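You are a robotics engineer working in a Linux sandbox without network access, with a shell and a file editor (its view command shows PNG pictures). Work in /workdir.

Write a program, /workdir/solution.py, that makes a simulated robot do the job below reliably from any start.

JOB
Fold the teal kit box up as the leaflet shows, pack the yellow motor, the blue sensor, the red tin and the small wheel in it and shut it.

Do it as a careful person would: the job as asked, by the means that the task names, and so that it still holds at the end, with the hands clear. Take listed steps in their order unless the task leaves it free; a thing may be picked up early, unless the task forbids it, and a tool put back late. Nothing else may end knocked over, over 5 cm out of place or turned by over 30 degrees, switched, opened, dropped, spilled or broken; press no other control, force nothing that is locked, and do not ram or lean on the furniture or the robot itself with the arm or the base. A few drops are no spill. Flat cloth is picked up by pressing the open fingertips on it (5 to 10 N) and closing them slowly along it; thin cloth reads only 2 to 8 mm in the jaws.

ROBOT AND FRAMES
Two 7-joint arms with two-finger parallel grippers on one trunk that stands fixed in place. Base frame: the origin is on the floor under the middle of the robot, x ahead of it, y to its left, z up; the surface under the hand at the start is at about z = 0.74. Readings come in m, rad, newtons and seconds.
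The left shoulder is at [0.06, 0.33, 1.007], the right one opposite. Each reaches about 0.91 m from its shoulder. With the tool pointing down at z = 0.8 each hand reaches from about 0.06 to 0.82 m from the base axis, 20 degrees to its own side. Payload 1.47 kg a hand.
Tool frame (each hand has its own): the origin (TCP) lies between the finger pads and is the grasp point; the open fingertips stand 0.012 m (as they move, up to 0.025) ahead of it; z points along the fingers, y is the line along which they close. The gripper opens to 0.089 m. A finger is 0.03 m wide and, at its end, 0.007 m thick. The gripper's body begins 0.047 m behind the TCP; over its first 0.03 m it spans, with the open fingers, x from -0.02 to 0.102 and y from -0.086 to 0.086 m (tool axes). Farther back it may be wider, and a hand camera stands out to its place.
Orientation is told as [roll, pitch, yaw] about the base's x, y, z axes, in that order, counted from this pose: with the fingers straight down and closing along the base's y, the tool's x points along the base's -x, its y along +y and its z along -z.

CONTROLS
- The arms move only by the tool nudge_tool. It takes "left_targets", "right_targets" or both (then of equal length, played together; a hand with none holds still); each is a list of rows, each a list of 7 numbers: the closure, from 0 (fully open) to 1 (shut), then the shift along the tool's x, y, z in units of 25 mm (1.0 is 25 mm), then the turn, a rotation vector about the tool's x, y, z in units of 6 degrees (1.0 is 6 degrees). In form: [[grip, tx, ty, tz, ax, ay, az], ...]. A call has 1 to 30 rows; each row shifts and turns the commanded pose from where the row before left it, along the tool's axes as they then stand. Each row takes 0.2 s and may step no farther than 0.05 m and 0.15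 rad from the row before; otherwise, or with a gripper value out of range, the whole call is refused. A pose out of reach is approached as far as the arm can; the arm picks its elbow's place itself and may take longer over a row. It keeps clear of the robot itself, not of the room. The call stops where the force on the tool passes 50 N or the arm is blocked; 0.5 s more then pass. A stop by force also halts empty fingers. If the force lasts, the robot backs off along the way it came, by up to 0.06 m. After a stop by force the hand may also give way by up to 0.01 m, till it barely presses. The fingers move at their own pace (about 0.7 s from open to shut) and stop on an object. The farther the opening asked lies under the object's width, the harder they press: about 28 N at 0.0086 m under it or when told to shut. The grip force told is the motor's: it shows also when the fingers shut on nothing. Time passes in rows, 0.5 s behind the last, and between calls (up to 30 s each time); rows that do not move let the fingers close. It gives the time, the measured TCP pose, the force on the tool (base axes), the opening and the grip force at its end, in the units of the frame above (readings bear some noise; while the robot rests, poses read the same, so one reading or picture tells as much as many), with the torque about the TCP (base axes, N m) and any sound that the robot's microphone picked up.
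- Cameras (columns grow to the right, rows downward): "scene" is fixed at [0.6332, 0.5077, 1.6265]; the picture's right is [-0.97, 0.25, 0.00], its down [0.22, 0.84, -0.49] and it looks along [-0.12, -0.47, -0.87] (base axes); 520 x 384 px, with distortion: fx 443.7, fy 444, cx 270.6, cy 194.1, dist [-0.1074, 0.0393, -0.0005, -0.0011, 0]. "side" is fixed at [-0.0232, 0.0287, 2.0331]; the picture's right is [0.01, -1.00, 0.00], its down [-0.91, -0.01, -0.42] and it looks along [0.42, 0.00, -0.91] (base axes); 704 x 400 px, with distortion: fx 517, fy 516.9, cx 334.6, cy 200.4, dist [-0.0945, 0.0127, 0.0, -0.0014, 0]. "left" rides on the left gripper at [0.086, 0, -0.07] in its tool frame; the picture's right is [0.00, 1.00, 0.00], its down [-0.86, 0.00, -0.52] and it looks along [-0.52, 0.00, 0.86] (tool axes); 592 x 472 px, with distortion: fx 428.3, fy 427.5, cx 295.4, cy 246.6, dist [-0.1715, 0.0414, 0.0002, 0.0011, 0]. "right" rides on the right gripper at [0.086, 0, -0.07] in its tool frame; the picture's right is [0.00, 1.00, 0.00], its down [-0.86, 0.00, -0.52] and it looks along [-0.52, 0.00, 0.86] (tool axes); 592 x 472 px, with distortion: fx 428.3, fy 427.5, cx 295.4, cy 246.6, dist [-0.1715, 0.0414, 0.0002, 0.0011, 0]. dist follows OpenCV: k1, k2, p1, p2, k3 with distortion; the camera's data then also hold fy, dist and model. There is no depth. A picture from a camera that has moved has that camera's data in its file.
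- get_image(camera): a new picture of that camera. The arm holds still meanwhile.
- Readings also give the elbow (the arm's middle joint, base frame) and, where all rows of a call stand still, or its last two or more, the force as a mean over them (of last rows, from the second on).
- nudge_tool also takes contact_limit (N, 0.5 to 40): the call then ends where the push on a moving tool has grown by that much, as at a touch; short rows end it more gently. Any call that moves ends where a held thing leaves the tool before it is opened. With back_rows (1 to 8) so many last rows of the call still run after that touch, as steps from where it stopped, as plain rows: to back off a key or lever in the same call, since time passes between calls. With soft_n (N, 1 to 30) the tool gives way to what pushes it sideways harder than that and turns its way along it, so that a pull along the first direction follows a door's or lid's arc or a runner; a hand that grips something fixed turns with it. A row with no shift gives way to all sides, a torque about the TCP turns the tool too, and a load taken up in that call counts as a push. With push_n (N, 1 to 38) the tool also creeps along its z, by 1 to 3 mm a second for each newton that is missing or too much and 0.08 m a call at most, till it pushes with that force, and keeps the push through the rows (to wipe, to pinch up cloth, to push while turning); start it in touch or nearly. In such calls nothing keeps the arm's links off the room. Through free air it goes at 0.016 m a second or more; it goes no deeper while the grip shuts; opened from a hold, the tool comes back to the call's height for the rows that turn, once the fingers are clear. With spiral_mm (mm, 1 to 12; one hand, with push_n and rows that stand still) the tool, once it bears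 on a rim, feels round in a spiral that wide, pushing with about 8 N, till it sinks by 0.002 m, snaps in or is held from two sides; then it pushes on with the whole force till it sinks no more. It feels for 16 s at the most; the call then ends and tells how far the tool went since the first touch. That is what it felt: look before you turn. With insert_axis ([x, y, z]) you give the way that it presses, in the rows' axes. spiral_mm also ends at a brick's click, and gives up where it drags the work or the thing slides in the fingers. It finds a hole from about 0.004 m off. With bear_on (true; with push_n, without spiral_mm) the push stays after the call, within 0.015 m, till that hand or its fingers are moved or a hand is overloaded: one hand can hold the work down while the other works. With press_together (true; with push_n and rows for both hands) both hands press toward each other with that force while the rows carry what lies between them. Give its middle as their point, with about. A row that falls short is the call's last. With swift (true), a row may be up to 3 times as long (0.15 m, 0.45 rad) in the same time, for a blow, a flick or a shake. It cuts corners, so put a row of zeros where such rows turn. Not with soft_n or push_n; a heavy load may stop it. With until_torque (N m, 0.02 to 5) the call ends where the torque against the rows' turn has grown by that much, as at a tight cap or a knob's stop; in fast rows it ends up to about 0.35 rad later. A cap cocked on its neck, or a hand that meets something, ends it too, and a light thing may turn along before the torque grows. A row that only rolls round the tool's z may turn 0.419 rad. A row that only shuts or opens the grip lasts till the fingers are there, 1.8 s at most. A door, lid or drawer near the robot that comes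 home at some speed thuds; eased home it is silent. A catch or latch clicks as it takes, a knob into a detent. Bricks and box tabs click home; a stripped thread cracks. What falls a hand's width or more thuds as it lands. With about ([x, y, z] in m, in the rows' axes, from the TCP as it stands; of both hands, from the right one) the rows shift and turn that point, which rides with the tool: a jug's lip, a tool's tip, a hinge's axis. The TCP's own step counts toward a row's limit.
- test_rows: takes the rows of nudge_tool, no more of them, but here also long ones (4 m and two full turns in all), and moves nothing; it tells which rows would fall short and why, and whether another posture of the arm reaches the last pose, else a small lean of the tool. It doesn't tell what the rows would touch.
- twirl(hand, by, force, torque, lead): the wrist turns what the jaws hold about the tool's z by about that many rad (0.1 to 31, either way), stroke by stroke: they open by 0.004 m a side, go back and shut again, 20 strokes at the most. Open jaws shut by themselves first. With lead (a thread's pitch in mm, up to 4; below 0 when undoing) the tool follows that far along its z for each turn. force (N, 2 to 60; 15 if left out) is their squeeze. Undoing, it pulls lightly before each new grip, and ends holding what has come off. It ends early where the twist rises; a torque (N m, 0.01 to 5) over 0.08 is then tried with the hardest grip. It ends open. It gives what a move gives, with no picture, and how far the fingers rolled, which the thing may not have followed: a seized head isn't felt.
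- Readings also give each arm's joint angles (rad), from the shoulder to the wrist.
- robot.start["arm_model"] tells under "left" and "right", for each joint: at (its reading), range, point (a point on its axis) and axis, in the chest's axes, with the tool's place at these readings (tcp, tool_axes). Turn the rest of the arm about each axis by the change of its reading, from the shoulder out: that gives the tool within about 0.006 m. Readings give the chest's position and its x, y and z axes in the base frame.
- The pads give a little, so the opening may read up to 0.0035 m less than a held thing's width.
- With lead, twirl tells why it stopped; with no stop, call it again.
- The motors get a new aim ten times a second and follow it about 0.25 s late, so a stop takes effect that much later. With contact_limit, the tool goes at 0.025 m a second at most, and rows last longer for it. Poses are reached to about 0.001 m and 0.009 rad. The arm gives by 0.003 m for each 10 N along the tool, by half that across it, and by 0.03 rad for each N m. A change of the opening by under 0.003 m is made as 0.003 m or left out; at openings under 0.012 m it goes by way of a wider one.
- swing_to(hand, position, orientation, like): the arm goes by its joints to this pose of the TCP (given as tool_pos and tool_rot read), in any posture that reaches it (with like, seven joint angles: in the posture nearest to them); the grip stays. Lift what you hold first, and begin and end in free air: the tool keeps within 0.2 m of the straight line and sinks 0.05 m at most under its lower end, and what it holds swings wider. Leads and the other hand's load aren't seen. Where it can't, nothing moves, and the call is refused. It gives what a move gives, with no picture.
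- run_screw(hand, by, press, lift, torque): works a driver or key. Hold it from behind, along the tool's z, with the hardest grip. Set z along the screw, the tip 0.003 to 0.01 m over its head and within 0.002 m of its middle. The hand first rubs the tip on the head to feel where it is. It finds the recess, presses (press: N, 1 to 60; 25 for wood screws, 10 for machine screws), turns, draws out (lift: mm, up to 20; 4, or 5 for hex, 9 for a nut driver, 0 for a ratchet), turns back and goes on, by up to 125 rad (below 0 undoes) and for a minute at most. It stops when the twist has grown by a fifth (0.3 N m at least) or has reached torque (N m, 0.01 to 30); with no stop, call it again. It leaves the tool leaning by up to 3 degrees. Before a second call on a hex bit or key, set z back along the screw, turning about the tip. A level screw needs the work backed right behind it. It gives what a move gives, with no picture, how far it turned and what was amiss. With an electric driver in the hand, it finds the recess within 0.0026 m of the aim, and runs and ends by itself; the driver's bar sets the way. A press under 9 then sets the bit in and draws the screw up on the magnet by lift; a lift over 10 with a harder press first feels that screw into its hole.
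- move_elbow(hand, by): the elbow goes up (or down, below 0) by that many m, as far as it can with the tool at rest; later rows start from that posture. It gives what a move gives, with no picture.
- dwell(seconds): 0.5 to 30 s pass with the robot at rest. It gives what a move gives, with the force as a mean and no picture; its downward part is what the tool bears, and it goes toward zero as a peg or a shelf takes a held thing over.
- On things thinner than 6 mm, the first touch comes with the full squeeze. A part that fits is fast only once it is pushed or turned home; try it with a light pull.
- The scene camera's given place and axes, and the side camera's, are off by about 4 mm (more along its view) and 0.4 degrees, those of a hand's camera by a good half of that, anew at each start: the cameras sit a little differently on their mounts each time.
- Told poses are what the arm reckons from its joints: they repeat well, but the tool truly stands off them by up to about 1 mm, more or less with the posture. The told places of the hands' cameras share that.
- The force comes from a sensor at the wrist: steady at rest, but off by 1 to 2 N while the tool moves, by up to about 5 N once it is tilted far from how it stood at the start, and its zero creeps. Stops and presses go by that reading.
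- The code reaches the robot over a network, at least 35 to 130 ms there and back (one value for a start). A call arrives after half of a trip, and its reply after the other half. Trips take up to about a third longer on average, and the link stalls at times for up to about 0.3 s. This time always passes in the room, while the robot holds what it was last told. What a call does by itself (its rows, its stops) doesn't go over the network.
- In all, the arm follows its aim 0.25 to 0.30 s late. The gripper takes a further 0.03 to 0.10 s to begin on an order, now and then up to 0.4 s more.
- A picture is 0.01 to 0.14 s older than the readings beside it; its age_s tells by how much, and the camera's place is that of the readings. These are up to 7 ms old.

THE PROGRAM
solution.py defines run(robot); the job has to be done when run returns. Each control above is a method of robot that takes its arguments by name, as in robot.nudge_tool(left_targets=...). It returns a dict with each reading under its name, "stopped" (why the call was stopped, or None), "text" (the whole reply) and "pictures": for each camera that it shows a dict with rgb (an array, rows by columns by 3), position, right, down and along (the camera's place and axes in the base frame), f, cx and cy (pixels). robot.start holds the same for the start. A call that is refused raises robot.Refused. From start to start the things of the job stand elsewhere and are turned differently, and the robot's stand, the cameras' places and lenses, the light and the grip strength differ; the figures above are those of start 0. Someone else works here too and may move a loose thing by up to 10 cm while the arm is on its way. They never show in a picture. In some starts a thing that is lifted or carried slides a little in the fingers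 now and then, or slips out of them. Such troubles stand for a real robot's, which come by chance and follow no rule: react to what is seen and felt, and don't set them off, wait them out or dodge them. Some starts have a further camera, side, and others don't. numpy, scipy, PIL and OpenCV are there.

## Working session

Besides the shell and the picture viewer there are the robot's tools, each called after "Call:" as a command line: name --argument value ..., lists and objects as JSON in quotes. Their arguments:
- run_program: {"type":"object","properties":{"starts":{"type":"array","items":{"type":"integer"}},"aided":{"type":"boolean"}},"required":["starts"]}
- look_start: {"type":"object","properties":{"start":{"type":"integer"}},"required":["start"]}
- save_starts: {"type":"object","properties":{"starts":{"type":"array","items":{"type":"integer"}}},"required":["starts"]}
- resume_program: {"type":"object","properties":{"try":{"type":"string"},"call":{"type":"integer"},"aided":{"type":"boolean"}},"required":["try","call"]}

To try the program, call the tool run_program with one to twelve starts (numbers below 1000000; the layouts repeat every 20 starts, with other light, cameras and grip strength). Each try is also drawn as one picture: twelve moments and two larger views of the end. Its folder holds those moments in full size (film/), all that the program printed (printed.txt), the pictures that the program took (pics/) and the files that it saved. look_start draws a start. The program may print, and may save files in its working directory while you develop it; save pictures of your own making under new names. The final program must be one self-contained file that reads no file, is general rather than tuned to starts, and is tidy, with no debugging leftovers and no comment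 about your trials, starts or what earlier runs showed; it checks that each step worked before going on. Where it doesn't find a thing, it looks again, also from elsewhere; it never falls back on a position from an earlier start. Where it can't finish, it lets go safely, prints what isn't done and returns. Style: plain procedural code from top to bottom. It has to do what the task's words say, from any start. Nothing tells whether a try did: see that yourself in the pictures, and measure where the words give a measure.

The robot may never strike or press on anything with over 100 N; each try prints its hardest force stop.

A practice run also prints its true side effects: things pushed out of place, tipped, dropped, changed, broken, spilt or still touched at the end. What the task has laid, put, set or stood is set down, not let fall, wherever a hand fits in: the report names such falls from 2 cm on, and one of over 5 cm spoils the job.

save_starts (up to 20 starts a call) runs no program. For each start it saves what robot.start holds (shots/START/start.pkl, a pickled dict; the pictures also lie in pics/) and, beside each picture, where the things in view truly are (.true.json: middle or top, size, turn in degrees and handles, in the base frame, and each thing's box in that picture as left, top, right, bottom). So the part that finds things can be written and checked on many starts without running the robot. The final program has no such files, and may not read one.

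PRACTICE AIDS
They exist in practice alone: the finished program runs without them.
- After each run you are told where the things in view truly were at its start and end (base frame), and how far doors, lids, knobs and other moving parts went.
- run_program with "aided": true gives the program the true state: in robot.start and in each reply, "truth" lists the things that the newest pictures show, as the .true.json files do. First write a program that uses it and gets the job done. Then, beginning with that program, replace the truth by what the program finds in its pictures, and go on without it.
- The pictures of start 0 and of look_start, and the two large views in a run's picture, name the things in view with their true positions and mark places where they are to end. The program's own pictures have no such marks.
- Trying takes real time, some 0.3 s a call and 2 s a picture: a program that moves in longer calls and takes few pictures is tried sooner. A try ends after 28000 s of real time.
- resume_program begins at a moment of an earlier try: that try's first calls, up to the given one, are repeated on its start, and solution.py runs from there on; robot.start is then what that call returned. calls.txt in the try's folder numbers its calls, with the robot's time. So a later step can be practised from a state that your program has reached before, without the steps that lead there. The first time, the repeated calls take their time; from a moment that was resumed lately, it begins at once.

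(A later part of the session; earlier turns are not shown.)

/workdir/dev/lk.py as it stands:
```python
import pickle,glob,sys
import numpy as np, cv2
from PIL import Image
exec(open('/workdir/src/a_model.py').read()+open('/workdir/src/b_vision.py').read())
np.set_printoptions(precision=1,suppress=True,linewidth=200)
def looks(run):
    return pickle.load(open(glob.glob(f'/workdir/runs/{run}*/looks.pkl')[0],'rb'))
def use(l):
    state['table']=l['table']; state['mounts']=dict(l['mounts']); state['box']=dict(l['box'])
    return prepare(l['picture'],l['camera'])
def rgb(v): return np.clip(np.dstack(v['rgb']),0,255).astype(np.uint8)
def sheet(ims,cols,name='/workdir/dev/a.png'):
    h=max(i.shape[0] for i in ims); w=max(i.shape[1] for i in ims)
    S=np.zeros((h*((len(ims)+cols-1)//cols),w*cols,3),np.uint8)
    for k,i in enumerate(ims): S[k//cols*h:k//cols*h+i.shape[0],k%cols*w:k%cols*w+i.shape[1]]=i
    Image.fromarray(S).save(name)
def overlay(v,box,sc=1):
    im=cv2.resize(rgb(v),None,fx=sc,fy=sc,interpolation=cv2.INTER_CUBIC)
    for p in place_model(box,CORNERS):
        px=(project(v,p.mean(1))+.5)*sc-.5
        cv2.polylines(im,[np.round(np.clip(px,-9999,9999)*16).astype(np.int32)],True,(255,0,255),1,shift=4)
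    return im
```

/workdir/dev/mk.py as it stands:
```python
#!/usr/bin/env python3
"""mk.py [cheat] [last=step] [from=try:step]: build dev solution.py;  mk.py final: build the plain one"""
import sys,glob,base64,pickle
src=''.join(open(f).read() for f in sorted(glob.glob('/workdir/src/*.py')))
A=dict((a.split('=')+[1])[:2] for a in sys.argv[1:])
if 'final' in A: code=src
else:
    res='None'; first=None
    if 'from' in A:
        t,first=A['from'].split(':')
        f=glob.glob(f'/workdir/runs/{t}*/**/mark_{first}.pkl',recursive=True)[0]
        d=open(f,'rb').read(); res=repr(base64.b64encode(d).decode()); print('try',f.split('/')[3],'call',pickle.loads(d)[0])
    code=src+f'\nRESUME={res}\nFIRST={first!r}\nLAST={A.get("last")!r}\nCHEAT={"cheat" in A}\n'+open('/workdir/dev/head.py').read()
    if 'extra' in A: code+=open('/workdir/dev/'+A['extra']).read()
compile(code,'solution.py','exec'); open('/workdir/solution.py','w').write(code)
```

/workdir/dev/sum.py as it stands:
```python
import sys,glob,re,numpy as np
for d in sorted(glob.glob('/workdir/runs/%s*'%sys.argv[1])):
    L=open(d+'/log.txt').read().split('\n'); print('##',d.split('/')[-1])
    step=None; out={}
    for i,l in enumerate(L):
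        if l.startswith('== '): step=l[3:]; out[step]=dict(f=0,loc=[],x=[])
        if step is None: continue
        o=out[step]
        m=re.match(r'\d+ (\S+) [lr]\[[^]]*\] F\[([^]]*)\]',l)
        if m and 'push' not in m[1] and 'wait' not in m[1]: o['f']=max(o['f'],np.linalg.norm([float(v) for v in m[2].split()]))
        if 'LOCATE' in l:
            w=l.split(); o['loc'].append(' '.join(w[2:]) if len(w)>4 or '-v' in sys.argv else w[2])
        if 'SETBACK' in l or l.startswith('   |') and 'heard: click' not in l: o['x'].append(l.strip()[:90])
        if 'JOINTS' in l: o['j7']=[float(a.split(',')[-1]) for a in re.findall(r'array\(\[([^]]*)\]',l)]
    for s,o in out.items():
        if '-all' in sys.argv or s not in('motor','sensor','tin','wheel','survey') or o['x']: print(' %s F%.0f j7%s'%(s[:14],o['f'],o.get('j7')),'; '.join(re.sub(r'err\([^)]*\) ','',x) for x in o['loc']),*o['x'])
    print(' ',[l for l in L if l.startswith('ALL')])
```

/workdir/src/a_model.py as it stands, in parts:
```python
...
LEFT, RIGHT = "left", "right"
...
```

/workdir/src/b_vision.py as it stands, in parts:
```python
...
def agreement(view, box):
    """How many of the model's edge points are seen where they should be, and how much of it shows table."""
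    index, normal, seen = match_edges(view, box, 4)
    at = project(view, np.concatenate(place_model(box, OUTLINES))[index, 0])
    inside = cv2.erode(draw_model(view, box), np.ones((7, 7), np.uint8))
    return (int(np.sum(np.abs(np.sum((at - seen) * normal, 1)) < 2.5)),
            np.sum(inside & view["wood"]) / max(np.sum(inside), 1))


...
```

View /workdir/dev/a.png

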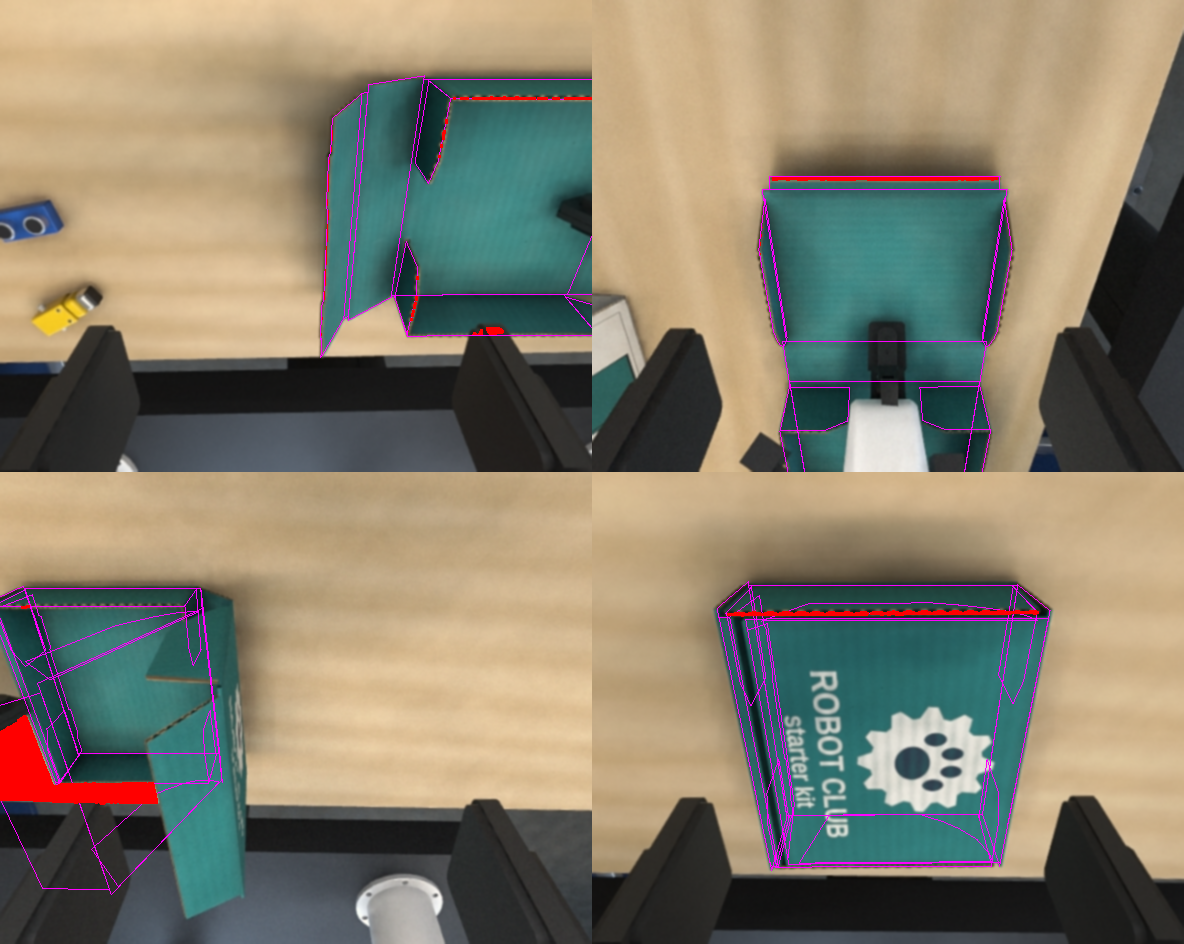

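```bash
cd /workdir && python3 - <<'E'
def sub(f,a,b):
    s=open(f).read(); assert s.count(a)==1,(f,a,s.count(a)); open(f,'w').write(s.replace(a,b))
sub('src/b_vision.py','''    return (int(np.sum(np.abs(np.sum((at - seen) * normal, 1)) < 2.5)),
            np.sum(inside & view["wood"]) / max(np.sum(inside), 1))
''','''    table = cv2.morphologyEx(view["wood"], cv2.MORPH_OPEN, np.ones((9, 9), np.uint8))  # without the card's cut edges
    return (int(np.sum(np.abs(np.sum((at - seen) * normal, 1)) < 2.5)),
            np.sum(inside & table) / max(np.sum(inside), 1))
''')
E
cd dev && python3 - <<'E'
from lk import *
import glob
for r in sorted(glob.glob('/workdir/runs/053*'))[:2]:
    out=[]
    for l in looks(r.split('/')[-1]):
        if l['camera']=='scene' or 'panels' not in l: continue
        v=use(l); out.append('%d/%.3f'%agreement(v,{**l['box'],**l['true']}))
    print(r[-8:],' '.join(out))
E
cd .. && python3 dev/mk.py
```

```text
_start10 99/0.000 110/0.000 226/0.000 157/0.000 165/0.000 194/0.001 173/0.001 183/0.000 94/0.001 168/0.008 204/0.000 180/0.000 168/0.000 145/0.000 144/0.000 141/0.001 139/0.000 132/0.001 127/0.008 217/0.000 217/0.000 46/0.098 126/0.005 128/0.006 125/0.006 122/0.007 123/0.000
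_start13 146/0.000 143/0.001 260/0.001 148/0.000 147/0.000 168/0.000 185/0.000 171/0.000 168/0.000 109/0.003 156/0.005 226/0.000 183/0.000 159/0.000 151/0.000 145/0.000 143/0.000 147/0.000 146/0.000 112/0.013 229/0.000 214/0.001 53/0.102 138/0.003 134/0.004 137/0.002 134/0.003 135/0.000 79/0.000
```

Call:
run_program --starts '[1,3,4,7,8,11]' --aided true

```text
start 1: the program ran to its end; ended at 1300 s after 514 calls; force stops 0; side effects: none; picture: runs/054_start1/film.png
truly, at the start (base frame, m): teal kit box middle [0.491, -0.02, 0.741], turned 153.0 degrees; yellow motor middle [0.353, 0.242, 0.749], turned -72.0 degrees; teal kit box inside top [0.491, -0.021, 0.743], turned 153.0 degrees; blue sensor middle [0.445, 0.224, 0.749], turned -80.0 degrees; red tin middle [0.531, 0.231, 0.749], turned -124.0 degrees; small wheel middle [0.617, 0.25, 0.749], turned -116.0 degrees; teal kit box left side middle [0.598, -0.076, 0.741], turned to 0.0 degrees (shut 90.0, open 0.0); teal kit box front wall middle [0.541, 0.076, 0.741], turned to -0.0 degrees (shut 90.0, open 0.0); teal kit box left front ear middle [0.648, 0.02, 0.741], turned to -0.0 degrees (shut 90.0, open 0.0); teal kit box back wall middle [0.441, -0.116, 0.741], turned to -0.0 degrees (shut 90.0, open 0.0); teal kit box left back ear middle [0.549, -0.171, 0.741], turned to 0.0 degrees (shut 90.0, open 0.0); teal kit box wall top middle [0.555, 0.103, 0.741], turned to -0.0 degrees (shut 90.0, open 0.0); teal kit box inner wall middle [0.569, 0.129, 0.741], turned to -0.0 degrees (shut 90.0, open 0.0); box leaflet middle [0.808, -0.028, 0.873], turned -89.0 degrees; teal kit box right side middle [0.384, 0.036, 0.741], turned to 0.0 degrees (shut 90.0, open 0.0); teal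 kit box right front ear middle [0.434, 0.131, 0.741], turned to -0.0 degrees (shut 90.0, open 0.0)
truly, at the end (base frame, m): teal kit box middle [0.468, 0.002, 0.741], turned -178.0 degrees; yellow motor middle [0.433, -0.027, 0.752], turned -88.0 degrees; teal kit box inside top [0.468, 0.0, 0.743], turned -178.0 degrees; blue sensor middle [0.429, 0.037, 0.752], turned -88.0 degrees; red tin middle [0.496, -0.033, 0.752], turned -124.0 degrees; small wheel middle [0.491, 0.029, 0.752], turned -116.0 degrees; teal kit box wall top middle [0.465, 0.08, 0.795], turned to 86.2 degrees (shut 90.0, open 0.0); teal kit box right front ear middle [0.401, 0.078, 0.768], turned to 89.6 degrees (shut 90.0, open 0.0); teal kit box right back ear middle [0.406, -0.079, 0.768], turned to 89.6 degrees (shut 90.0, open 0.0); teal kit box front wall middle [0.465, 0.084, 0.768], turned to 89.5 degrees (shut 90.0, open 0.0); teal kit box back wall middle [0.471, -0.081, 0.768], turned to 87.6 degrees (shut 90.0, open 0.0); teal kit box inner wall middle [0.465, 0.077, 0.769], turned to 93.1 degrees (shut 90.0, open 0.0); teal kit box lid flap middle [0.465, 0.072, 0.773], turned to 87.4 degrees (shut 90.0, open 0.0); teal kit box left front ear middle [0.529, 0.083, 0.768], turned to 89.6 degrees (shut 90.0, open 0.0); teal kit box left back ear middle [0.535, -0.074, 0.768], turned to 89.8 degrees (shut 90.0, open 0.0); teal kit box lid middle [0.468, -0.005, 0.795], turned to 92.3 degrees (shut 90.0, open 0.0)
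truly, parts that move: teal kit box left side turns from 90 (shut) to 0 (open) degrees: 0 at the start, 0 to 152.1 on the way, 91 at the end; teal kit box front wall turns from 90 (shut) to 0 (open) degrees: -0 at the start, -0.1 to 90.6 on the way, 89.5 at the end; teal kit box left front ear turns from 90 (shut) to 0 (open) degrees: -0 at the start, -49.5 to 158.5 on the way, 89.6 at the end; teal kit box back wall turns from 90 (shut) to 0 (open) degrees: -0 at the start, -0.4 to 90.5 on the way, 87.6 at the end; teal kit box left back ear turns from 90 (shut) to 0 (open) degrees: 0 at the start, -49.5 to 158.8 on the way, 89.8 at the end; teal kit box wall top turns from 90 (shut) to 0 (open) degrees: -0 at the start, -0 to 90.5 on the way, 86.2 at the end; teal kit box inner wall turns from 90 (shut) to 0 (open) degrees: -0 at the start, -0 to 133.5 on the way, 93.1 at the end; teal kit box right side turns from 90 (shut) to 0 (open) degrees: 0 at the start, 0 to 150.4 on the way, 90.4 at the end
The box is folded, packed and shut.

start 3: the program ran to its end; ended at 1362 s after 546 calls; force stops 0; side effects: none; picture: runs/054_start3/film.png
truly, at the start (base frame, m): teal kit box middle [0.525, -0.039, 0.741], turned 168.0 degrees; yellow motor middle [0.379, 0.227, 0.749], turned -81.0 degrees; teal kit box inside top [0.525, -0.041, 0.743], turned 168.0 degrees; blue sensor middle [0.461, 0.243, 0.749], turned -100.0 degrees; red tin middle [0.536, 0.3, 0.749], turned -100.0 degrees; small wheel middle [0.612, 0.306, 0.749], turned -99.0 degrees; teal kit box right side middle [0.407, -0.014, 0.741], turned to 0.0 degrees (shut 90.0, open 0.0); teal kit box right back ear middle [0.385, -0.119, 0.741], turned to 0.0 degrees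 (shut 90.0, open 0.0); teal kit box back wall middle [0.503, -0.145, 0.741], turned to -0.0 degrees (shut 90.0, open 0.0); teal kit box inner wall middle [0.56, 0.125, 0.741], turned to -0.0 degrees (shut 90.0, open 0.0); teal kit box right front ear middle [0.43, 0.091, 0.741], turned to -0.0 degrees (shut 90.0, open 0.0); teal kit box right lid wing middle [0.373, -0.226, 0.741], turned to 0.0 degrees (shut 90.0, open 0.0); teal kit box wall top middle [0.554, 0.096, 0.741], turned to -0.0 degrees (shut 90.0, open 0.0); teal kit box lid middle [0.482, -0.246, 0.741], turned to 0.0 degrees (shut 90.0, open 0.0); teal kit box front wall middle [0.548, 0.067, 0.741], turned to -0.0 degrees (shut 90.0, open 0.0); teal kit box left side middle [0.643, -0.064, 0.741], turned to 0.0 degrees (shut 90.0, open 0.0)
truly, at the end (base frame, m): teal kit box middle [0.468, 0.002, 0.741], turned -179.0 degrees; yellow motor middle [0.433, -0.028, 0.752], turned -89.0 degrees; teal kit box inside top [0.468, 0.0, 0.743], turned -179.0 degrees; blue sensor middle [0.432, 0.038, 0.752], turned -90.0 degrees; red tin middle [0.495, -0.034, 0.752], turned -100.0 degrees; small wheel middle [0.494, 0.029, 0.752], turned -100.0 degrees; teal kit box wall top middle [0.466, 0.08, 0.795], turned to 86.9 degrees (shut 90.0, open 0.0); teal kit box right front ear middle [0.402, 0.079, 0.768], turned to 89.6 degrees (shut 90.0, open 0.0); teal kit box right back ear middle [0.406, -0.078, 0.768], turned to 90.2 degrees (shut 90.0, open 0.0); teal kit box front wall middle [0.466, 0.084, 0.768], turned to 89.5 degrees (shut 90.0, open 0.0); teal kit box back wall middle [0.47, -0.081, 0.768], turned to 87.7 degrees (shut 90.0, open 0.0); teal kit box inner wall middle [0.466, 0.077, 0.769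], turned to 92.3 degrees (shut 90.0, open 0.0); teal kit box left front ear middle [0.53, 0.082, 0.768], turned to 89.6 degrees (shut 90.0, open 0.0); teal kit box left back ear middle [0.534, -0.074, 0.768], turned to 90.7 degrees (shut 90.0, open 0.0); teal kit box lid middle [0.468, -0.005, 0.794], turned to 92.4 degrees (shut 90.0, open 0.0); teal kit box right lid wing middle [0.381, -0.004, 0.774], turned to 94.9 degrees (shut 90.0, open 0.0)
truly, parts that move: teal kit box right side turns from 90 (shut) to 0 (open) degrees: 0 at the start, 0 to 151.5 on the way, 90.8 at the end; teal kit box right back ear turns from 90 (shut) to 0 (open) degrees: 0 at the start, -47.6 to 158.8 on the way, 90.2 at the end; teal kit box back wall turns from 90 (shut) to 0 (open) degrees: -0 at the start, -0.2 to 90.6 on the way, 87.7 at the end; teal kit box inner wall turns from 90 (shut) to 0 (open) degrees: -0 at the start, -0 to 134.3 on the way, 92.3 at the end; teal kit box right front ear turns from 90 (shut) to 0 (open) degrees: -0 at the start, -47.7 to 155.7 on the way, 89.6 at the end; teal kit box right lid wing turns from 90 (shut) to 0 (open) degrees: 0 at the start, 0 to 158.6 on the way, 94.9 at the end; teal kit box wall top turns from 90 (shut) to 0 (open) degrees: -0 at the start, -0 to 91.2 on the way, 86.9 at the end; teal kit box lid turns from 90 (shut) to 0 (open) degrees: 0 at the start, -0.4 to 92.4 on the way, 92.4 at the end
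The box is folded, packed and shut.

start 4: the program ran to its end; ended at 1233 s after 489 calls; force stops 0; side effects: none; picture: runs/054_start4/film.png
truly, at the start (base frame, m): teal kit box middle [0.517, -0.099, 0.741], turned 168.0 degrees; yellow motor middle [0.377, 0.236, 0.749], turned -72.0 degrees; teal kit box inside top [0.517, -0.101, 0.743], turned 168.0 degrees; blue sensor middle [0.437, 0.215, 0.749], turned -93.0 degrees; red tin middle [0.543, 0.258, 0.749], turned -88.0 degrees; small wheel middle [0.64, 0.252, 0.749], turned -83.0 degrees; teal kit box right side middle [0.399, -0.074, 0.741], turned to 0.0 degrees (shut 90.0, open 0.0); teal kit box right front ear middle [0.422, 0.031, 0.741], turned to -0.0 degrees (shut 90.0, open 0.0); teal kit box front wall middle [0.54, 0.007, 0.741], turned to -0.0 degrees (shut 90.0, open 0.0); teal kit box right back ear middle [0.377, -0.18, 0.741], turned to 0.0 degrees (shut 90.0, open 0.0); teal kit box back wall middle [0.495, -0.205, 0.741], turned to -0.0 degrees (shut 90.0, open 0.0); teal kit box wall top middle [0.546, 0.036, 0.741], turned to -0.0 degrees (shut 90.0, open 0.0); teal kit box inner wall middle [0.552, 0.064, 0.741], turned to -0.0 degrees (shut 90.0, open 0.0); teal kit box left side middle [0.635, -0.125, 0.741], turned to 0.0 degrees (shut 90.0, open 0.0); teal kit box left front ear middle [0.657, -0.019, 0.741], turned to -0.0 degrees (shut 90.0, open 0.0); teal kit box left back ear middle [0.613, -0.23, 0.741], turned to 0.0 degrees (shut 90.0, open 0.0)
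truly, at the end (base frame, m): teal kit box middle [0.473, 0.005, 0.741], turned -178.0 degrees; yellow motor middle [0.439, -0.026, 0.752], turned -88.0 degrees; teal kit box inside top [0.473, 0.003, 0.743], turned -178.0 degrees; blue sensor middle [0.434, 0.04, 0.752], turned -88.0 degrees; red tin middle [0.5, -0.03, 0.752], turned -89.0 degrees; small wheel middle [0.498, 0.034, 0.752], turned -83.0 degrees; teal kit box wall top middle [0.47, 0.083, 0.795], turned to 86.6 degrees (shut 90.0, open 0.0); teal kit box right front ear middle [0.406, 0.081, 0.768], turned to 89.6 degrees (shut 90.0, open 0.0); teal kit box front wall middle [0.47, 0.087, 0.768], turned to 89.5 degrees (shut 90.0, open 0.0); teal kit box right back ear middle [0.411, -0.076, 0.768], turned to 89.5 degrees (shut 90.0, open 0.0); teal kit box inner wall middle [0.47, 0.08, 0.769], turned to 92.7 degrees (shut 90.0, open 0.0); teal kit box lid flap middle [0.47, 0.075, 0.773], turned to 87.6 degrees (shut 90.0, open 0.0); teal kit box back wall middle [0.475, -0.078, 0.768], turned to 87.6 degrees (shut 90.0, open 0.0); teal kit box left front ear middle [0.534, 0.085, 0.768], turned to 89.6 degrees (shut 90.0, open 0.0); teal kit box left back ear middle [0.54, -0.071, 0.768], turned to 89.5 degrees (shut 90.0, open 0.0); teal kit box lid middle [0.473, -0.002, 0.795], turned to 92.1 degrees (shut 90.0, open 0.0)
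truly, parts that move: teal kit box right side turns from 90 (shut) to 0 (open) degrees: 0 at the start, 0 to 150.5 on the way, 90.3 at the end; teal kit box right front ear turns from 90 (shut) to 0 (open) degrees: -0 at the start, -43.6 to 157.3 on the way, 89.6 at the end; teal kit box front wall turns from 90 (shut) to 0 (open) degrees: -0 at the start, -0.1 to 90.6 on the way, 89.5 at the end; teal kit box right back ear turns from 90 (shut) to 0 (open) degrees: 0 at the start, -43.5 to 156.6 on the way, 89.5 at the end; teal kit box back wall turns from 90 (shut) to 0 (open) degrees: -0 at the start, -0.2 to 90.5 on the way, 87.6 at the end; teal kit box wall top turns from 90 (shut) to 0 (open) degrees: -0 at the start, -0 to 91 on the way, 86.6 at the end; teal kit box inner wall turns from 90 (shut) to 0 (open) degrees: -0 at the start, -0 to 133.8 on the way, 92.7 at the end; teal kit box left side turns from 90 (shut) to 0 (open) degrees: 0 at the start, 0 to 150.7 on the way, 90.3 at the end
The box is folded, packed and shut.

start 7: the program ran to its end; ended at 1243 s after 510 calls; force stops 0; side effects: none; picture: runs/054_start7/film.png
truly, at the start (base frame, m): teal kit box middle [0.49, -0.046, 0.741], turned 175.0 degrees; yellow motor middle [0.379, 0.248, 0.749], turned -109.0 degrees; teal kit box inside top [0.489, -0.048, 0.743], turned 175.0 degrees; blue sensor middle [0.465, 0.227, 0.749], turned -69.0 degrees; red tin middle [0.526, 0.195, 0.749], turned -85.0 degrees; small wheel middle [0.603, 0.239, 0.749], turned -120.0 degrees; teal kit box back wall middle [0.48, -0.154, 0.741], turned to -0.0 degrees (shut 90.0, open 0.0); teal kit box right back ear middle [0.36, -0.142, 0.741], turned to 0.0 degrees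 (shut 90.0, open 0.0); teal kit box right side middle [0.369, -0.035, 0.741], turned to 0.0 degrees (shut 90.0, open 0.0); teal kit box lid middle [0.471, -0.256, 0.741], turned to 0.0 degrees (shut 90.0, open 0.0); teal kit box left back ear middle [0.6, -0.163, 0.741], turned to 0.0 degrees (shut 90.0, open 0.0); teal kit box left side middle [0.61, -0.056, 0.741], turned to 0.0 degrees (shut 90.0, open 0.0); teal kit box right lid wing middle [0.361, -0.25, 0.741], turned to 0.0 degrees (shut 90.0, open 0.0); teal kit box front wall middle [0.499, 0.062, 0.741], turned to -0.0 degrees (shut 90.0, open 0.0); teal kit box right front ear middle [0.379, 0.072, 0.741], turned to -0.0 degrees (shut 90.0, open 0.0); teal kit box wall top middle [0.502, 0.092, 0.741], turned to -0.0 degrees (shut 90.0, open 0.0)
truly, at the end (base frame, m): teal kit box middle [0.469, 0.001, 0.741], turned -179.0 degrees; yellow motor middle [0.432, -0.031, 0.752], turned -89.0 degrees; teal kit box inside top [0.469, -0.001, 0.743], turned -179.0 degrees; blue sensor middle [0.431, 0.036, 0.752], turned -89.0 degrees; red tin middle [0.496, -0.035, 0.752], turned -85.0 degrees; small wheel middle [0.494, 0.03, 0.752], turned -120.0 degrees; teal kit box wall top middle [0.467, 0.08, 0.795], turned to 87.1 degrees (shut 90.0, open 0.0); teal kit box right front ear middle [0.403, 0.078, 0.768], turned to 89.6 degrees (shut 90.0, open 0.0); teal kit box right back ear middle [0.406, -0.079, 0.768], turned to 89.5 degrees (shut 90.0, open 0.0); teal kit box front wall middle [0.467, 0.083, 0.768], turned to 89.5 degrees (shut 90.0, open 0.0); teal kit box back wall middle [0.471, -0.082, 0.768], turned to 87.6 degrees (shut 90.0, open 0.0); teal kit box inner wall middle [0.467, 0.076,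 0.769], turned to 92.1 degrees (shut 90.0, open 0.0); teal kit box lid flap middle [0.468, 0.071, 0.772], turned to 87.3 degrees (shut 90.0, open 0.0); teal kit box left front ear middle [0.532, 0.081, 0.768], turned to 89.6 degrees (shut 90.0, open 0.0); teal kit box left back ear middle [0.535, -0.076, 0.768], turned to 89.5 degrees (shut 90.0, open 0.0); teal kit box lid middle [0.469, -0.006, 0.795], turned to 92.3 degrees (shut 90.0, open 0.0)
truly, parts that move: teal kit box back wall turns from 90 (shut) to 0 (open) degrees: -0 at the start, -0.5 to 90.5 on the way, 87.6 at the end; teal kit box right back ear turns from 90 (shut) to 0 (open) degrees: 0 at the start, -45.9 to 157.1 on the way, 89.5 at the end; teal kit box right side turns from 90 (shut) to 0 (open) degrees: 0 at the start, 0 to 151.1 on the way, 90.6 at the end; teal kit box lid turns from 90 (shut) to 0 (open) degrees: 0 at the start, -0.4 to 92.3 on the way, 92.3 at the end; teal kit box left back ear turns from 90 (shut) to 0 (open) degrees: 0 at the start, -48.4 to 159.1 on the way, 89.5 at the end; teal kit box left side turns from 90 (shut) to 0 (open) degrees: 0 at the start, 0 to 151.8 on the way, 90.8 at the end; teal kit box right lid wing turns from 90 (shut) to 0 (open) degrees: 0 at the start, 0 to 158.1 on the way, 94.6 at the end; teal kit box front wall turns from 90 (shut) to 0 (open) degrees: -0 at the start, -0.1 to 90.6 on the way, 89.5 at the end
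The box is folded, packed and shut.

start 8: the program ran to its end; ended at 1250 s after 504 calls; force stops 0; side effects: none; picture: runs/054_start8/film.png
truly, at the start (base frame, m): teal kit box middle [0.508, -0.055, 0.741], turned 156.0 degrees; yellow motor middle [0.4, 0.248, 0.749], turned -104.0 degrees; teal kit box inside top [0.507, -0.057, 0.743], turned 156.0 degrees; blue sensor middle [0.46, 0.26, 0.749], turned -111.0 degrees; red tin middle [0.535, 0.219, 0.749], turned -96.0 degrees; small wheel middle [0.622, 0.221, 0.749], turned -75.0 degrees; teal kit box right back ear middle [0.354, -0.104, 0.741], turned to 0.0 degrees (shut 90.0, open 0.0); teal kit box right side middle [0.398, -0.006, 0.741], turned to 0.0 degrees (shut 90.0, open 0.0); teal kit box back wall middle [0.463, -0.154, 0.741], turned to -0.0 degrees (shut 90.0, open 0.0); teal kit box right lid wing middle [0.319, -0.206, 0.741], turned to 0.0 degrees (shut 90.0, open 0.0); teal kit box lid middle [0.421, -0.248, 0.741], turned to 0.0 degrees (shut 90.0, open 0.0); teal kit box right front ear middle [0.442, 0.092, 0.741], turned to -0.0 degrees (shut 90.0, open 0.0); teal kit box left back ear middle [0.573, -0.203, 0.741], turned to 0.0 degrees (shut 90.0, open 0.0); teal kit box front wall middle [0.552, 0.043, 0.741], turned to -0.0 degrees (shut 90.0, open 0.0); teal kit box lid flap middle [0.38, -0.338, 0.741], turned to 0.0 degrees (shut 90.0, open 0.0); teal kit box left side middle [0.618, -0.105, 0.741], turned to 0.0 degrees (shut 90.0, open 0.0)
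truly, at the end (base frame, m): teal kit box middle [0.469, 0.002, 0.741], turned -179.0 degrees; yellow motor middle [0.435, -0.028, 0.752], turned -89.0 degrees; teal kit box inside top [0.469, 0.0, 0.743], turned -179.0 degrees; blue sensor middle [0.431, 0.038, 0.752], turned -89.0 degrees; red tin middle [0.496, -0.034, 0.752], turned -97.0 degrees; small wheel middle [0.494, 0.03, 0.752], turned -75.0 degrees; teal kit box wall top middle [0.468, 0.08, 0.795], turned to 86.7 degrees (shut 90.0, open 0.0); teal kit box right front ear middle [0.403, 0.079, 0.768], turned to 89.6 degrees (shut 90.0, open 0.0); teal kit box right back ear middle [0.406, -0.078, 0.768], turned to 89.5 degrees (shut 90.0, open 0.0); teal kit box front wall middle [0.468, 0.084, 0.768], turned to 89.5 degrees (shut 90.0, open 0.0); teal kit box back wall middle [0.471, -0.081, 0.768], turned to 87.6 degrees (shut 90.0, open 0.0); teal kit box inner wall middle [0.468, 0.077, 0.769], turned to 92.5 degrees (shut 90.0, open 0.0); teal kit box lid flap middle [0.468, 0.072, 0.772], turned to 87.1 degrees (shut 90.0, open 0.0); teal kit box left front ear middle [0.532, 0.081, 0.768], turned to 89.6 degrees (shut 90.0, open 0.0); teal kit box left back ear middle [0.535, -0.075, 0.768], turned to 89.5 degrees (shut 90.0, open 0.0); teal kit box lid middle [0.47, -0.005, 0.794], turned to 92.6 degrees (shut 90.0, open 0.0)
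truly, parts that move: teal kit box right back ear turns from 90 (shut) to 0 (open) degrees: 0 at the start, -36.9 to 158.4 on the way, 89.5 at the end; teal kit box right side turns from 90 (shut) to 0 (open) degrees: 0 at the start, 0 to 148.8 on the way, 89.9 at the end; teal kit box back wall turns from 90 (shut) to 0 (open) degrees: -0 at the start, -0.4 to 90.5 on the way, 87.6 at the end; teal kit box right lid wing turns from 90 (shut) to 0 (open) degrees: 0 at the start, 0 to 156.9 on the way, 93.9 at the end; teal kit box lid turns from 90 (shut) to 0 (open) degrees: 0 at the start, -0.4 to 92.6 on the way, 92.6 at the end; teal kit box right front ear turns from 90 (shut) to 0 (open) degrees: -0 at the start, -36.9 to 157 on the way, 89.6 at the end; teal kit box left back ear turns from 90 (shut) to 0 (open) degrees: 0 at the start, -48.2 to 161 on the way, 89.5 at the end; teal kit box front wall turns from 90 (shut) to 0 (open) degrees: -0 at the start, -0.1 to 90.6 on the way, 89.5 at the end
The box is folded, packed and shut.

start 11: the program ran to its end; ended at 1265 s after 501 calls; force stops 0; side effects: none; picture: runs/054_start11/film.png
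truly, at the start (base frame, m): teal kit box middle [0.46, -0.012, 0.741], turned 148.0 degrees; yellow motor middle [0.326, 0.28, 0.749], turned -76.0 degrees; teal kit box inside top [0.459, -0.014, 0.743], turned 148.0 degrees; blue sensor middle [0.391, 0.246, 0.749], turned -75.0 degrees; red tin middle [0.468, 0.276, 0.749], turned -107.0 degrees; small wheel middle [0.578, 0.299, 0.749], turned -121.0 degrees; teal kit box back wall middle [0.403, -0.104, 0.741], turned to -0.0 degrees (shut 90.0, open 0.0); teal kit box left side middle [0.562, -0.076, 0.741], turned to 0.0 degrees (shut 90.0, open 0.0); teal kit box left back ear middle [0.505, -0.167, 0.741], turned to 0.0 degrees (shut 90.0, open 0.0); teal kit box front wall middle [0.517, 0.08, 0.741], turned to -0.0 degrees (shut 90.0, open 0.0); teal kit box right side middle [0.357, 0.051, 0.741], turned to 0.0 degrees (shut 90.0, open 0.0); teal kit box right back ear middle [0.301, -0.04, 0.741], turned to 0.0 degrees (shut 90.0, open 0.0); teal kit box lid middle [0.348, -0.192, 0.741], turned to -0.0 degrees (shut 90.0, open 0.0); teal kit box left front ear middle [0.619, 0.015, 0.741], turned to -0.0 degrees (shut 90.0, open 0.0); teal kit box wall top middle [0.533, 0.105, 0.741], turned to -0.0 degrees (shut 90.0, open 0.0); box leaflet middle [0.736, -0.021, 0.873], turned -100.0 degrees
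truly, at the end (base frame, m): teal kit box middle [0.42, 0.003, 0.741], turned -179.0 degrees; yellow motor middle [0.383, -0.027, 0.752], turned -89.0 degrees; teal kit box inside top [0.42, 0.001, 0.743], turned -179.0 degrees; blue sensor middle [0.384, 0.039, 0.752], turned -89.0 degrees; red tin middle [0.448, -0.033, 0.752], turned -107.0 degrees; small wheel middle [0.446, 0.031, 0.752], turned -120.0 degrees; teal kit box wall top middle [0.418, 0.081, 0.795], turned to 86.7 degrees (shut 90.0, open 0.0); teal kit box front wall middle [0.418, 0.084, 0.768], turned to 89.5 degrees (shut 90.0, open 0.0); teal kit box back wall middle [0.422, -0.08, 0.768], turned to 87.6 degrees (shut 90.0, open 0.0); teal kit box inner wall middle [0.418, 0.077, 0.769], turned to 92.5 degrees (shut 90.0, open 0.0); teal kit box lid flap middle [0.418, 0.073, 0.772], turned to 87.2 degrees (shut 90.0, open 0.0); teal kit box right front ear middle [0.354, 0.079, 0.768], turned to 89.6 degrees (shut 90.0, open 0.0); teal kit box right back ear middle [0.358, -0.077, 0.768], turned to 89.5 degrees (shut 90.0, open 0.0); teal kit box left front ear middle [0.482, 0.083, 0.767], turned to 89.6 degrees (shut 90.0, open 0.0); teal kit box left back ear middle [0.486, -0.074, 0.767], turned to 89.7 degrees (shut 90.0, open 0.0); teal kit box lid middle [0.42, -0.004, 0.794], turned to 92.5 degrees (shut 90.0, open 0.0)
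truly, parts that move: teal kit box back wall turns from 90 (shut) to 0 (open) degrees: -0 at the start, -0.3 to 90.5 on the way, 87.6 at the end; teal kit box left side turns from 90 (shut) to 0 (open) degrees: 0 at the start, 0 to 152.9 on the way, 91 at the end; teal kit box left back ear turns from 90 (shut) to 0 (open) degrees: 0 at the start, -52.4 to 159.9 on the way, 89.7 at the end; teal kit box front wall turns from 90 (shut) to 0 (open) degrees: -0 at the start, -0.1 to 90.6 on the way, 89.5 at the end; teal kit box right side turns from 90 (shut) to 0 (open) degrees: 0 at the start, 0 to 151.3 on the way, 90.7 at the end; teal kit box right back ear turns from 90 (shut) to 0 (open) degrees: 0 at the start, -46.8 to 157.5 on the way, 89.5 at the end; teal kit box lid turns from 90 (shut) to 0 (open) degrees: -0 at the start, -0.4 to 92.5 on the way, 92.5 at the end; teal kit box left front ear turns from 90 (shut) to 0 (open) degrees: -0 at the start, -52.4 to 159 on the way, 89.6 at the end
The box is folded, packed and shut.
```

```bash
cd /workdir && cp -r src src_054 && python3 dev/sum.py 054 | cut -c1-230; for r in runs/054*; do echo "# $r $(grep -c 'lift_edge>travel>move' $r/log.txt)"; grep -B1 -A0 "^[0-9]* [a-z_]*>fold_panel>move\|lift_edge>travel>rise\|travel>rise>move" $r/log.txt | grep "lift_edge>move" | sed 's/[^ ]*lift_edge>move//; s/([lr]\[[^]]*\])//; s/o89//; s/d([^)]*)//' | cut -c1-100; done
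```

```text
## 054_start1
 fold_sides F16 j7[2.2, 1.9] 133/0.000; 132/0.000 ns 90/90 nfe -23/-23 nbe -23/-22; 224/0.000; 156/0.000; 171/0.000 fs 91/91 ffe -26/-26 fbe -27/-26
 fold_front_ear F1 j7[2.2, 1.4] 203/0.000; 176/0.000 ns 90/90 fs 91/91
 raise_front_wa F15 j7[2.2, 1.4] 171/0.000; 103/0.000 front 36/38 rim 1/1 inner 29/27
 lock_front_wal F13 j7[2.2, 1.5] 169/0.004
 fold_back_ears F1 j7[2.2, 1.9] 238/0.000; 185/0.000; 171/0.000 ns 90/91 fs 91/91
 fold_lid_edges F1 j7[0.4, 1.9] 151/0.000; 147/0.000 fw 94/93; 139/0.000 nw 90/90; 148/0.000 nw 95/94; 135/0.001 flap 59/56
 raise_back_wal F1 j7[1.6, 1.3] 228/0.000; 249/0.000 lid 30/32; 146/0.000 back 48/89 lid 37/37
 shut_lid F20 j7[2.1, 2.1] 150/0.000 back 48/48 lid 36/37; 183/0.003 lid 90/92
  ['ALL fs=91 ns=90 ffe=90 nfe=90 fbe=90 nbe=90 front=90 rim=86 inner=93 back=88 lid=92 flap=87 fw=93 nw=94']
## 054_start11
 fold_sides F17 j7[2.3, 2.0] 132/0.000; 132/0.000 ns 90/90 nfe -25/-25 nbe -25/-25; 250/0.000; 149/0.000; 159/0.000 fs 91/91 ffe -28/-28 fbe -29/-28
 fold_front_ear F2 j7[2.2, 1.4] 198/0.000; 175/0.000 ns 91/91 fs 92/92
 raise_front_wa F16 j7[2.2, 1.4] 170/0.000; 105/0.001 front 36/38 rim 2/1 inner 29/27
 lock_front_wal F27 j7[2.2, 1.5] 172/0.003
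 fold_back_ears F1 j7[2.2, 1.9] 237/0.000; 189/0.000; 178/0.000 ns 91/91 fs 91/91
 fold_lid_edges F1 j7[0.5, 1.9] 150/0.000; 146/0.000 fw 94/93; 141/0.000 nw 90/90; 139/0.000 nw 95/95; 149/0.000 flap 58/54
 raise_back_wal F1 j7[1.6, 1.3] 253/0.000; 241/0.000 lid 30/32; 156/0.000 back 48/77 lid 37/37
 shut_lid F20 j7[2.2, 2.2] 161/0.000 back 49/48 lid 36/37; 165/0.001 lid 90/92
  ['ALL fs=91 ns=91 ffe=90 nfe=90 fbe=90 nbe=90 front=90 rim=87 inner=92 back=88 lid=92 flap=87 fw=93 nw=95']
## 054_start3
 fold_sides F16 j7[2.2, 1.9] 145/0.000; 143/0.000 ns 90/90 nfe -26/-25 nbe -26/-25; 254/0.000; 147/0.000; 157/0.000 fs 24/27 ffe 2/-0 fbe 1/0; 168/0.000 fs 92/92 ffe -31/-32 fbe -33/-32
 fold_front_ear F2 j7[2.2, 1.4] 193/0.000; 183/0.000 ns 91/91 fs 91/91
 raise_front_wa F17 j7[2.1, 1.4] 181/0.000; 101/0.000 front 35/37 rim 2/1 inner 28/27
 lock_front_wal F13 j7[2.2, 1.5] 174/0.002
 fold_back_ears F2 j7[2.2, 1.9] 202/0.000; 183/0.000; 163/0.000 ns 91/91 fs 91/91
 fold_lid_edges F1 j7[0.4, 1.9] 155/0.000; 152/0.000 fw 93/93; 143/0.000 nw 91/90; 138/0.000 nw 95/95; 141/0.001 flap 59/56
 raise_back_wal F1 j7[1.6, 1.3] 232/0.000; 225/0.000 lid 30/32; 149/0.000 back 49/80 lid 36/36
 shut_lid F20 j7[2.1, 2.1] 161/0.000 back 49/48 lid 36/36; 159/0.001 lid 90/92
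  ['ALL fs=91 ns=91 ffe=90 nfe=90 fbe=91 nbe=90 front=90 rim=87 inner=92 back=88 lid=92 flap=87 fw=93 nw=95']
## 054_start4
 survey F1 j7[2.0, 2.6]  | left hand out of reach, approached as far as the arm can: row 1 (row 1: joint 4 at its e
 fold_sides F16 j7[2.3, 1.9] 145/0.000; 146/0.000 ns 90/90 nfe -23/-23 nbe -23/-23; 245/0.000; 144/0.000; 149/0.000 fs 90/90 ffe -22/-23 fbe -24/-23
 fold_front_ear F2 j7[2.2, 1.4] 188/0.000; 174/0.000 ns 90/90 fs 90/90
 raise_front_wa F17 j7[2.2, 1.4] 175/0.000; 106/0.001 front 35/37 rim 2/1 inner 30/28
 lock_front_wal F13 j7[2.2, 1.5] 166/0.001
 fold_back_ears F1 j7[2.2, 1.9] 175/0.001; 185/0.000; 164/0.000 ns 90/91 fs 90/91
 fold_lid_edges F1 j7[0.4, 1.9] 161/0.000; 144/0.000 fw 92/92; 152/0.000 nw 92/92; 137/0.001 flap 59/56
 raise_back_wal F1 j7[1.6, 1.3] 240/0.000; 234/0.000 lid 30/32; 183/0.000 back 46/86 lid 36/36
 shut_lid F21 j7[2.1, 2.0] 155/0.000 back 44/45 lid 38/36; 160/0.004 lid 90/92
  ['ALL fs=90 ns=90 ffe=90 nfe=90 fbe=90 nbe=90 front=90 rim=87 inner=93 back=88 lid=92 flap=88 fw=91 nw=91']
## 054_start7
 fold_sides F16 j7[2.5, 1.9] 148/0.000; 146/0.000 ns 91/90 nfe -24/-24 nbe -25/-24; 251/0.000; 155/0.000; 169/0.000 fs 90/90 ffe -26/-25 fbe -26/-25
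 fold_front_ear F3 j7[2.2, 1.4] 199/0.000; 174/0.000 ns 91/91 fs 91/91
 raise_front_wa F16 j7[2.2, 1.4] 177/0.000; 105/0.000 front 33/35 rim 2/1 inner 32/29
 lock_front_wal F21 j7[2.2, 1.5] 185/0.002
 fold_back_ears F1 j7[2.2, 1.9] 224/0.000; 186/0.000; 175/0.000 ns 90/91 fs 91/91
 fold_lid_edges F1 j7[0.4, 1.9] 148/0.000; 145/0.000 fw 94/93; 142/0.000 nw 91/91; 143/0.000 nw 95/95; 140/0.002 flap 58/54
 raise_back_wal F1 j7[1.6, 1.3] 237/0.000; 231/0.000 lid 30/32; 159/0.000 back 48/90 lid 38/37
 shut_lid F21 j7[2.1, 2.1] 144/0.000 back 48/48 lid 37/37; 160/0.005 lid 90/92
  ['ALL fs=91 ns=91 ffe=90 nfe=90 fbe=90 nbe=90 front=90 rim=87 inner=92 back=88 lid=92 flap=87 fw=93 nw=95']
## 054_start8
 fold_sides F15 j7[2.2, 1.9] 138/0.000; 136/0.000 ns 89/89 nfe -19/-19 nbe -20/-19; 245/0.000; 153/0.000; 159/0.000 fs 90/90 ffe -25/-25 fbe -26/-25
 fold_front_ear F1 j7[2.2, 1.4] 189/0.000; 175/0.000 ns 89/89 fs 91/91
 raise_front_wa F16 j7[2.2, 1.4] 171/0.000; 101/0.000 front 37/39 rim 1/1 inner 25/22
 lock_front_wal F12 j7[2.2, 1.5] 171/0.003
 fold_back_ears F1 j7[2.2, 1.9] 215/0.000; 185/0.000; 172/0.000 ns 90/90 fs 91/91
 fold_lid_edges F1 j7[0.4, 1.9] 152/0.000; 143/0.000 fw 93/93; 147/0.000 nw 91/91; 138/0.000 nw 94/94; 142/0.001 flap 60/56
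 raise_back_wal F1 j7[1.6, 1.3] 230/0.000; 232/0.000 lid 30/32; 151/0.000 back 48/77 lid 38/37
 shut_lid F21 j7[2.1, 2.1] 147/0.000 back 48/48 lid 38/37; 163/0.002 lid 90/93
  ['ALL fs=91 ns=90 ffe=90 nfe=90 fbe=90 nbe=90 front=90 rim=87 inner=92 back=88 lid=93 flap=87 fw=92 nw=94']
# runs/054_start1 16
44  l[-68.4  36.8  46.8] F[-9.8  2.5 10.5]    ns=63
99   r[ 74.  -36.9  63.4] F[ 7.8 -2.3  7.6]   fs=63
280   r[  67.6 -239.3   55.3] F[ 8.  -1.7  6.2]   fw=60
306   r[ -57.5 -238.4   35.8] F[ 0.2 -0.4  0.5]  
320   r[ -60.6 -237.9   34.9] F[-4.7 -0.4  1.6]   nw=60
353   r[   0.1 -258.6   51.5] F[ 1.6 -3.5  2.9] o90  flap=75
# runs/054_start11 14
44  l[-66.8  35.5  48.6] F[-9.6  2.  12.7]    ns=67
99   r[ 74.1 -35.9  62.3] F[ 6.8 -1.5  5.2]   fs=65
283   r[  65.7 -238.6   54.3] F[ 7.5 -1.4  6. ]   fw=64
307   r[ -61.6 -238.3   36.1] F[-9.9 -1.7  8.3]   nw=54
341   r[  -0.1 -265.5   54.2] F[ -7.2 -13.3  15.2]   flap=59
# runs/054_start3 18
44  l[-68.1  36.3  47. ] F[-10.    3.9  11.9]    ns=65
101   r[ 75.  -37.2  61.6] F[ 7.7 -2.3  5.9]   fs=60
122   r[ 69.3 -35.6  55.1] F[ 2.8 -0.1 -4.1]   fs=68
306   r[  66.4 -238.8   54.6] F[ 8.6 -1.2  4.2]   fw=58
334   r[ -57.  -238.8   36.4] F[ 0.5  0.7 -0.8]   nw=12
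347   r[ -63.  -238.4   34.9] F[-5.2  0.9  0.7]   nw=58
383   r[   1.2 -262.5   53.8] F[-2.1 -5.4  7.1] o90  flap=72
# runs/054_start4 14
44  l[-66.2  34.9  48. ] F[-9.3  4.4 11.9]    ns=68
99   r[ 73.7 -36.   61.1] F[ 6.8 -1.7  4.9]   fs=63
285   r[  65.9 -239.5   54.4] F[ 7.3 -1.4  4.5]   fw=59
308   r[ -60.9 -240.    38.3] F[-10.7  -4.6  10.4]   nw=63
328   r[   1.3 -266.5   53.9] F[ -7.9 -13.3  13.4]   flap=59
# runs/054_start7 14
45  l[-68.8  35.5  46.6] F[-9.5  5.3 11.5]    ns=64
101   r[ 74.3 -36.2  62.8] F[ 7.6 -2.2  5.8]   fs=62
286   r[  67.3 -238.7   53.9] F[ 8.2 -0.7  4.5]   fw=58
312   r[ -63.4 -239.4   36.4] F[-9.2 -1.1  4.5]   nw=54
348   r[   0.8 -261.3   52.8] F[-0.7 -4.2  2.4] o90  flap=74
# runs/054_start8 14
43  l[-66.2  36.7  47. ] F[-8.6  2.3 10.3]    ns=67
99   r[ 75.1 -37.3  62.6] F[ 8.  -1.9  7.1]   fs=61
283   r[  67.6 -240.3   54.3] F[ 7.6 -1.8  6.2]   fw=59
308   r[ -62.2 -239.2   37.1] F[-10.5  -3.1   9.4]   nw=59
343   r[   0.9 -260.7   52.9] F[-2.3 -5.4  7.8] o90  flap=76
```

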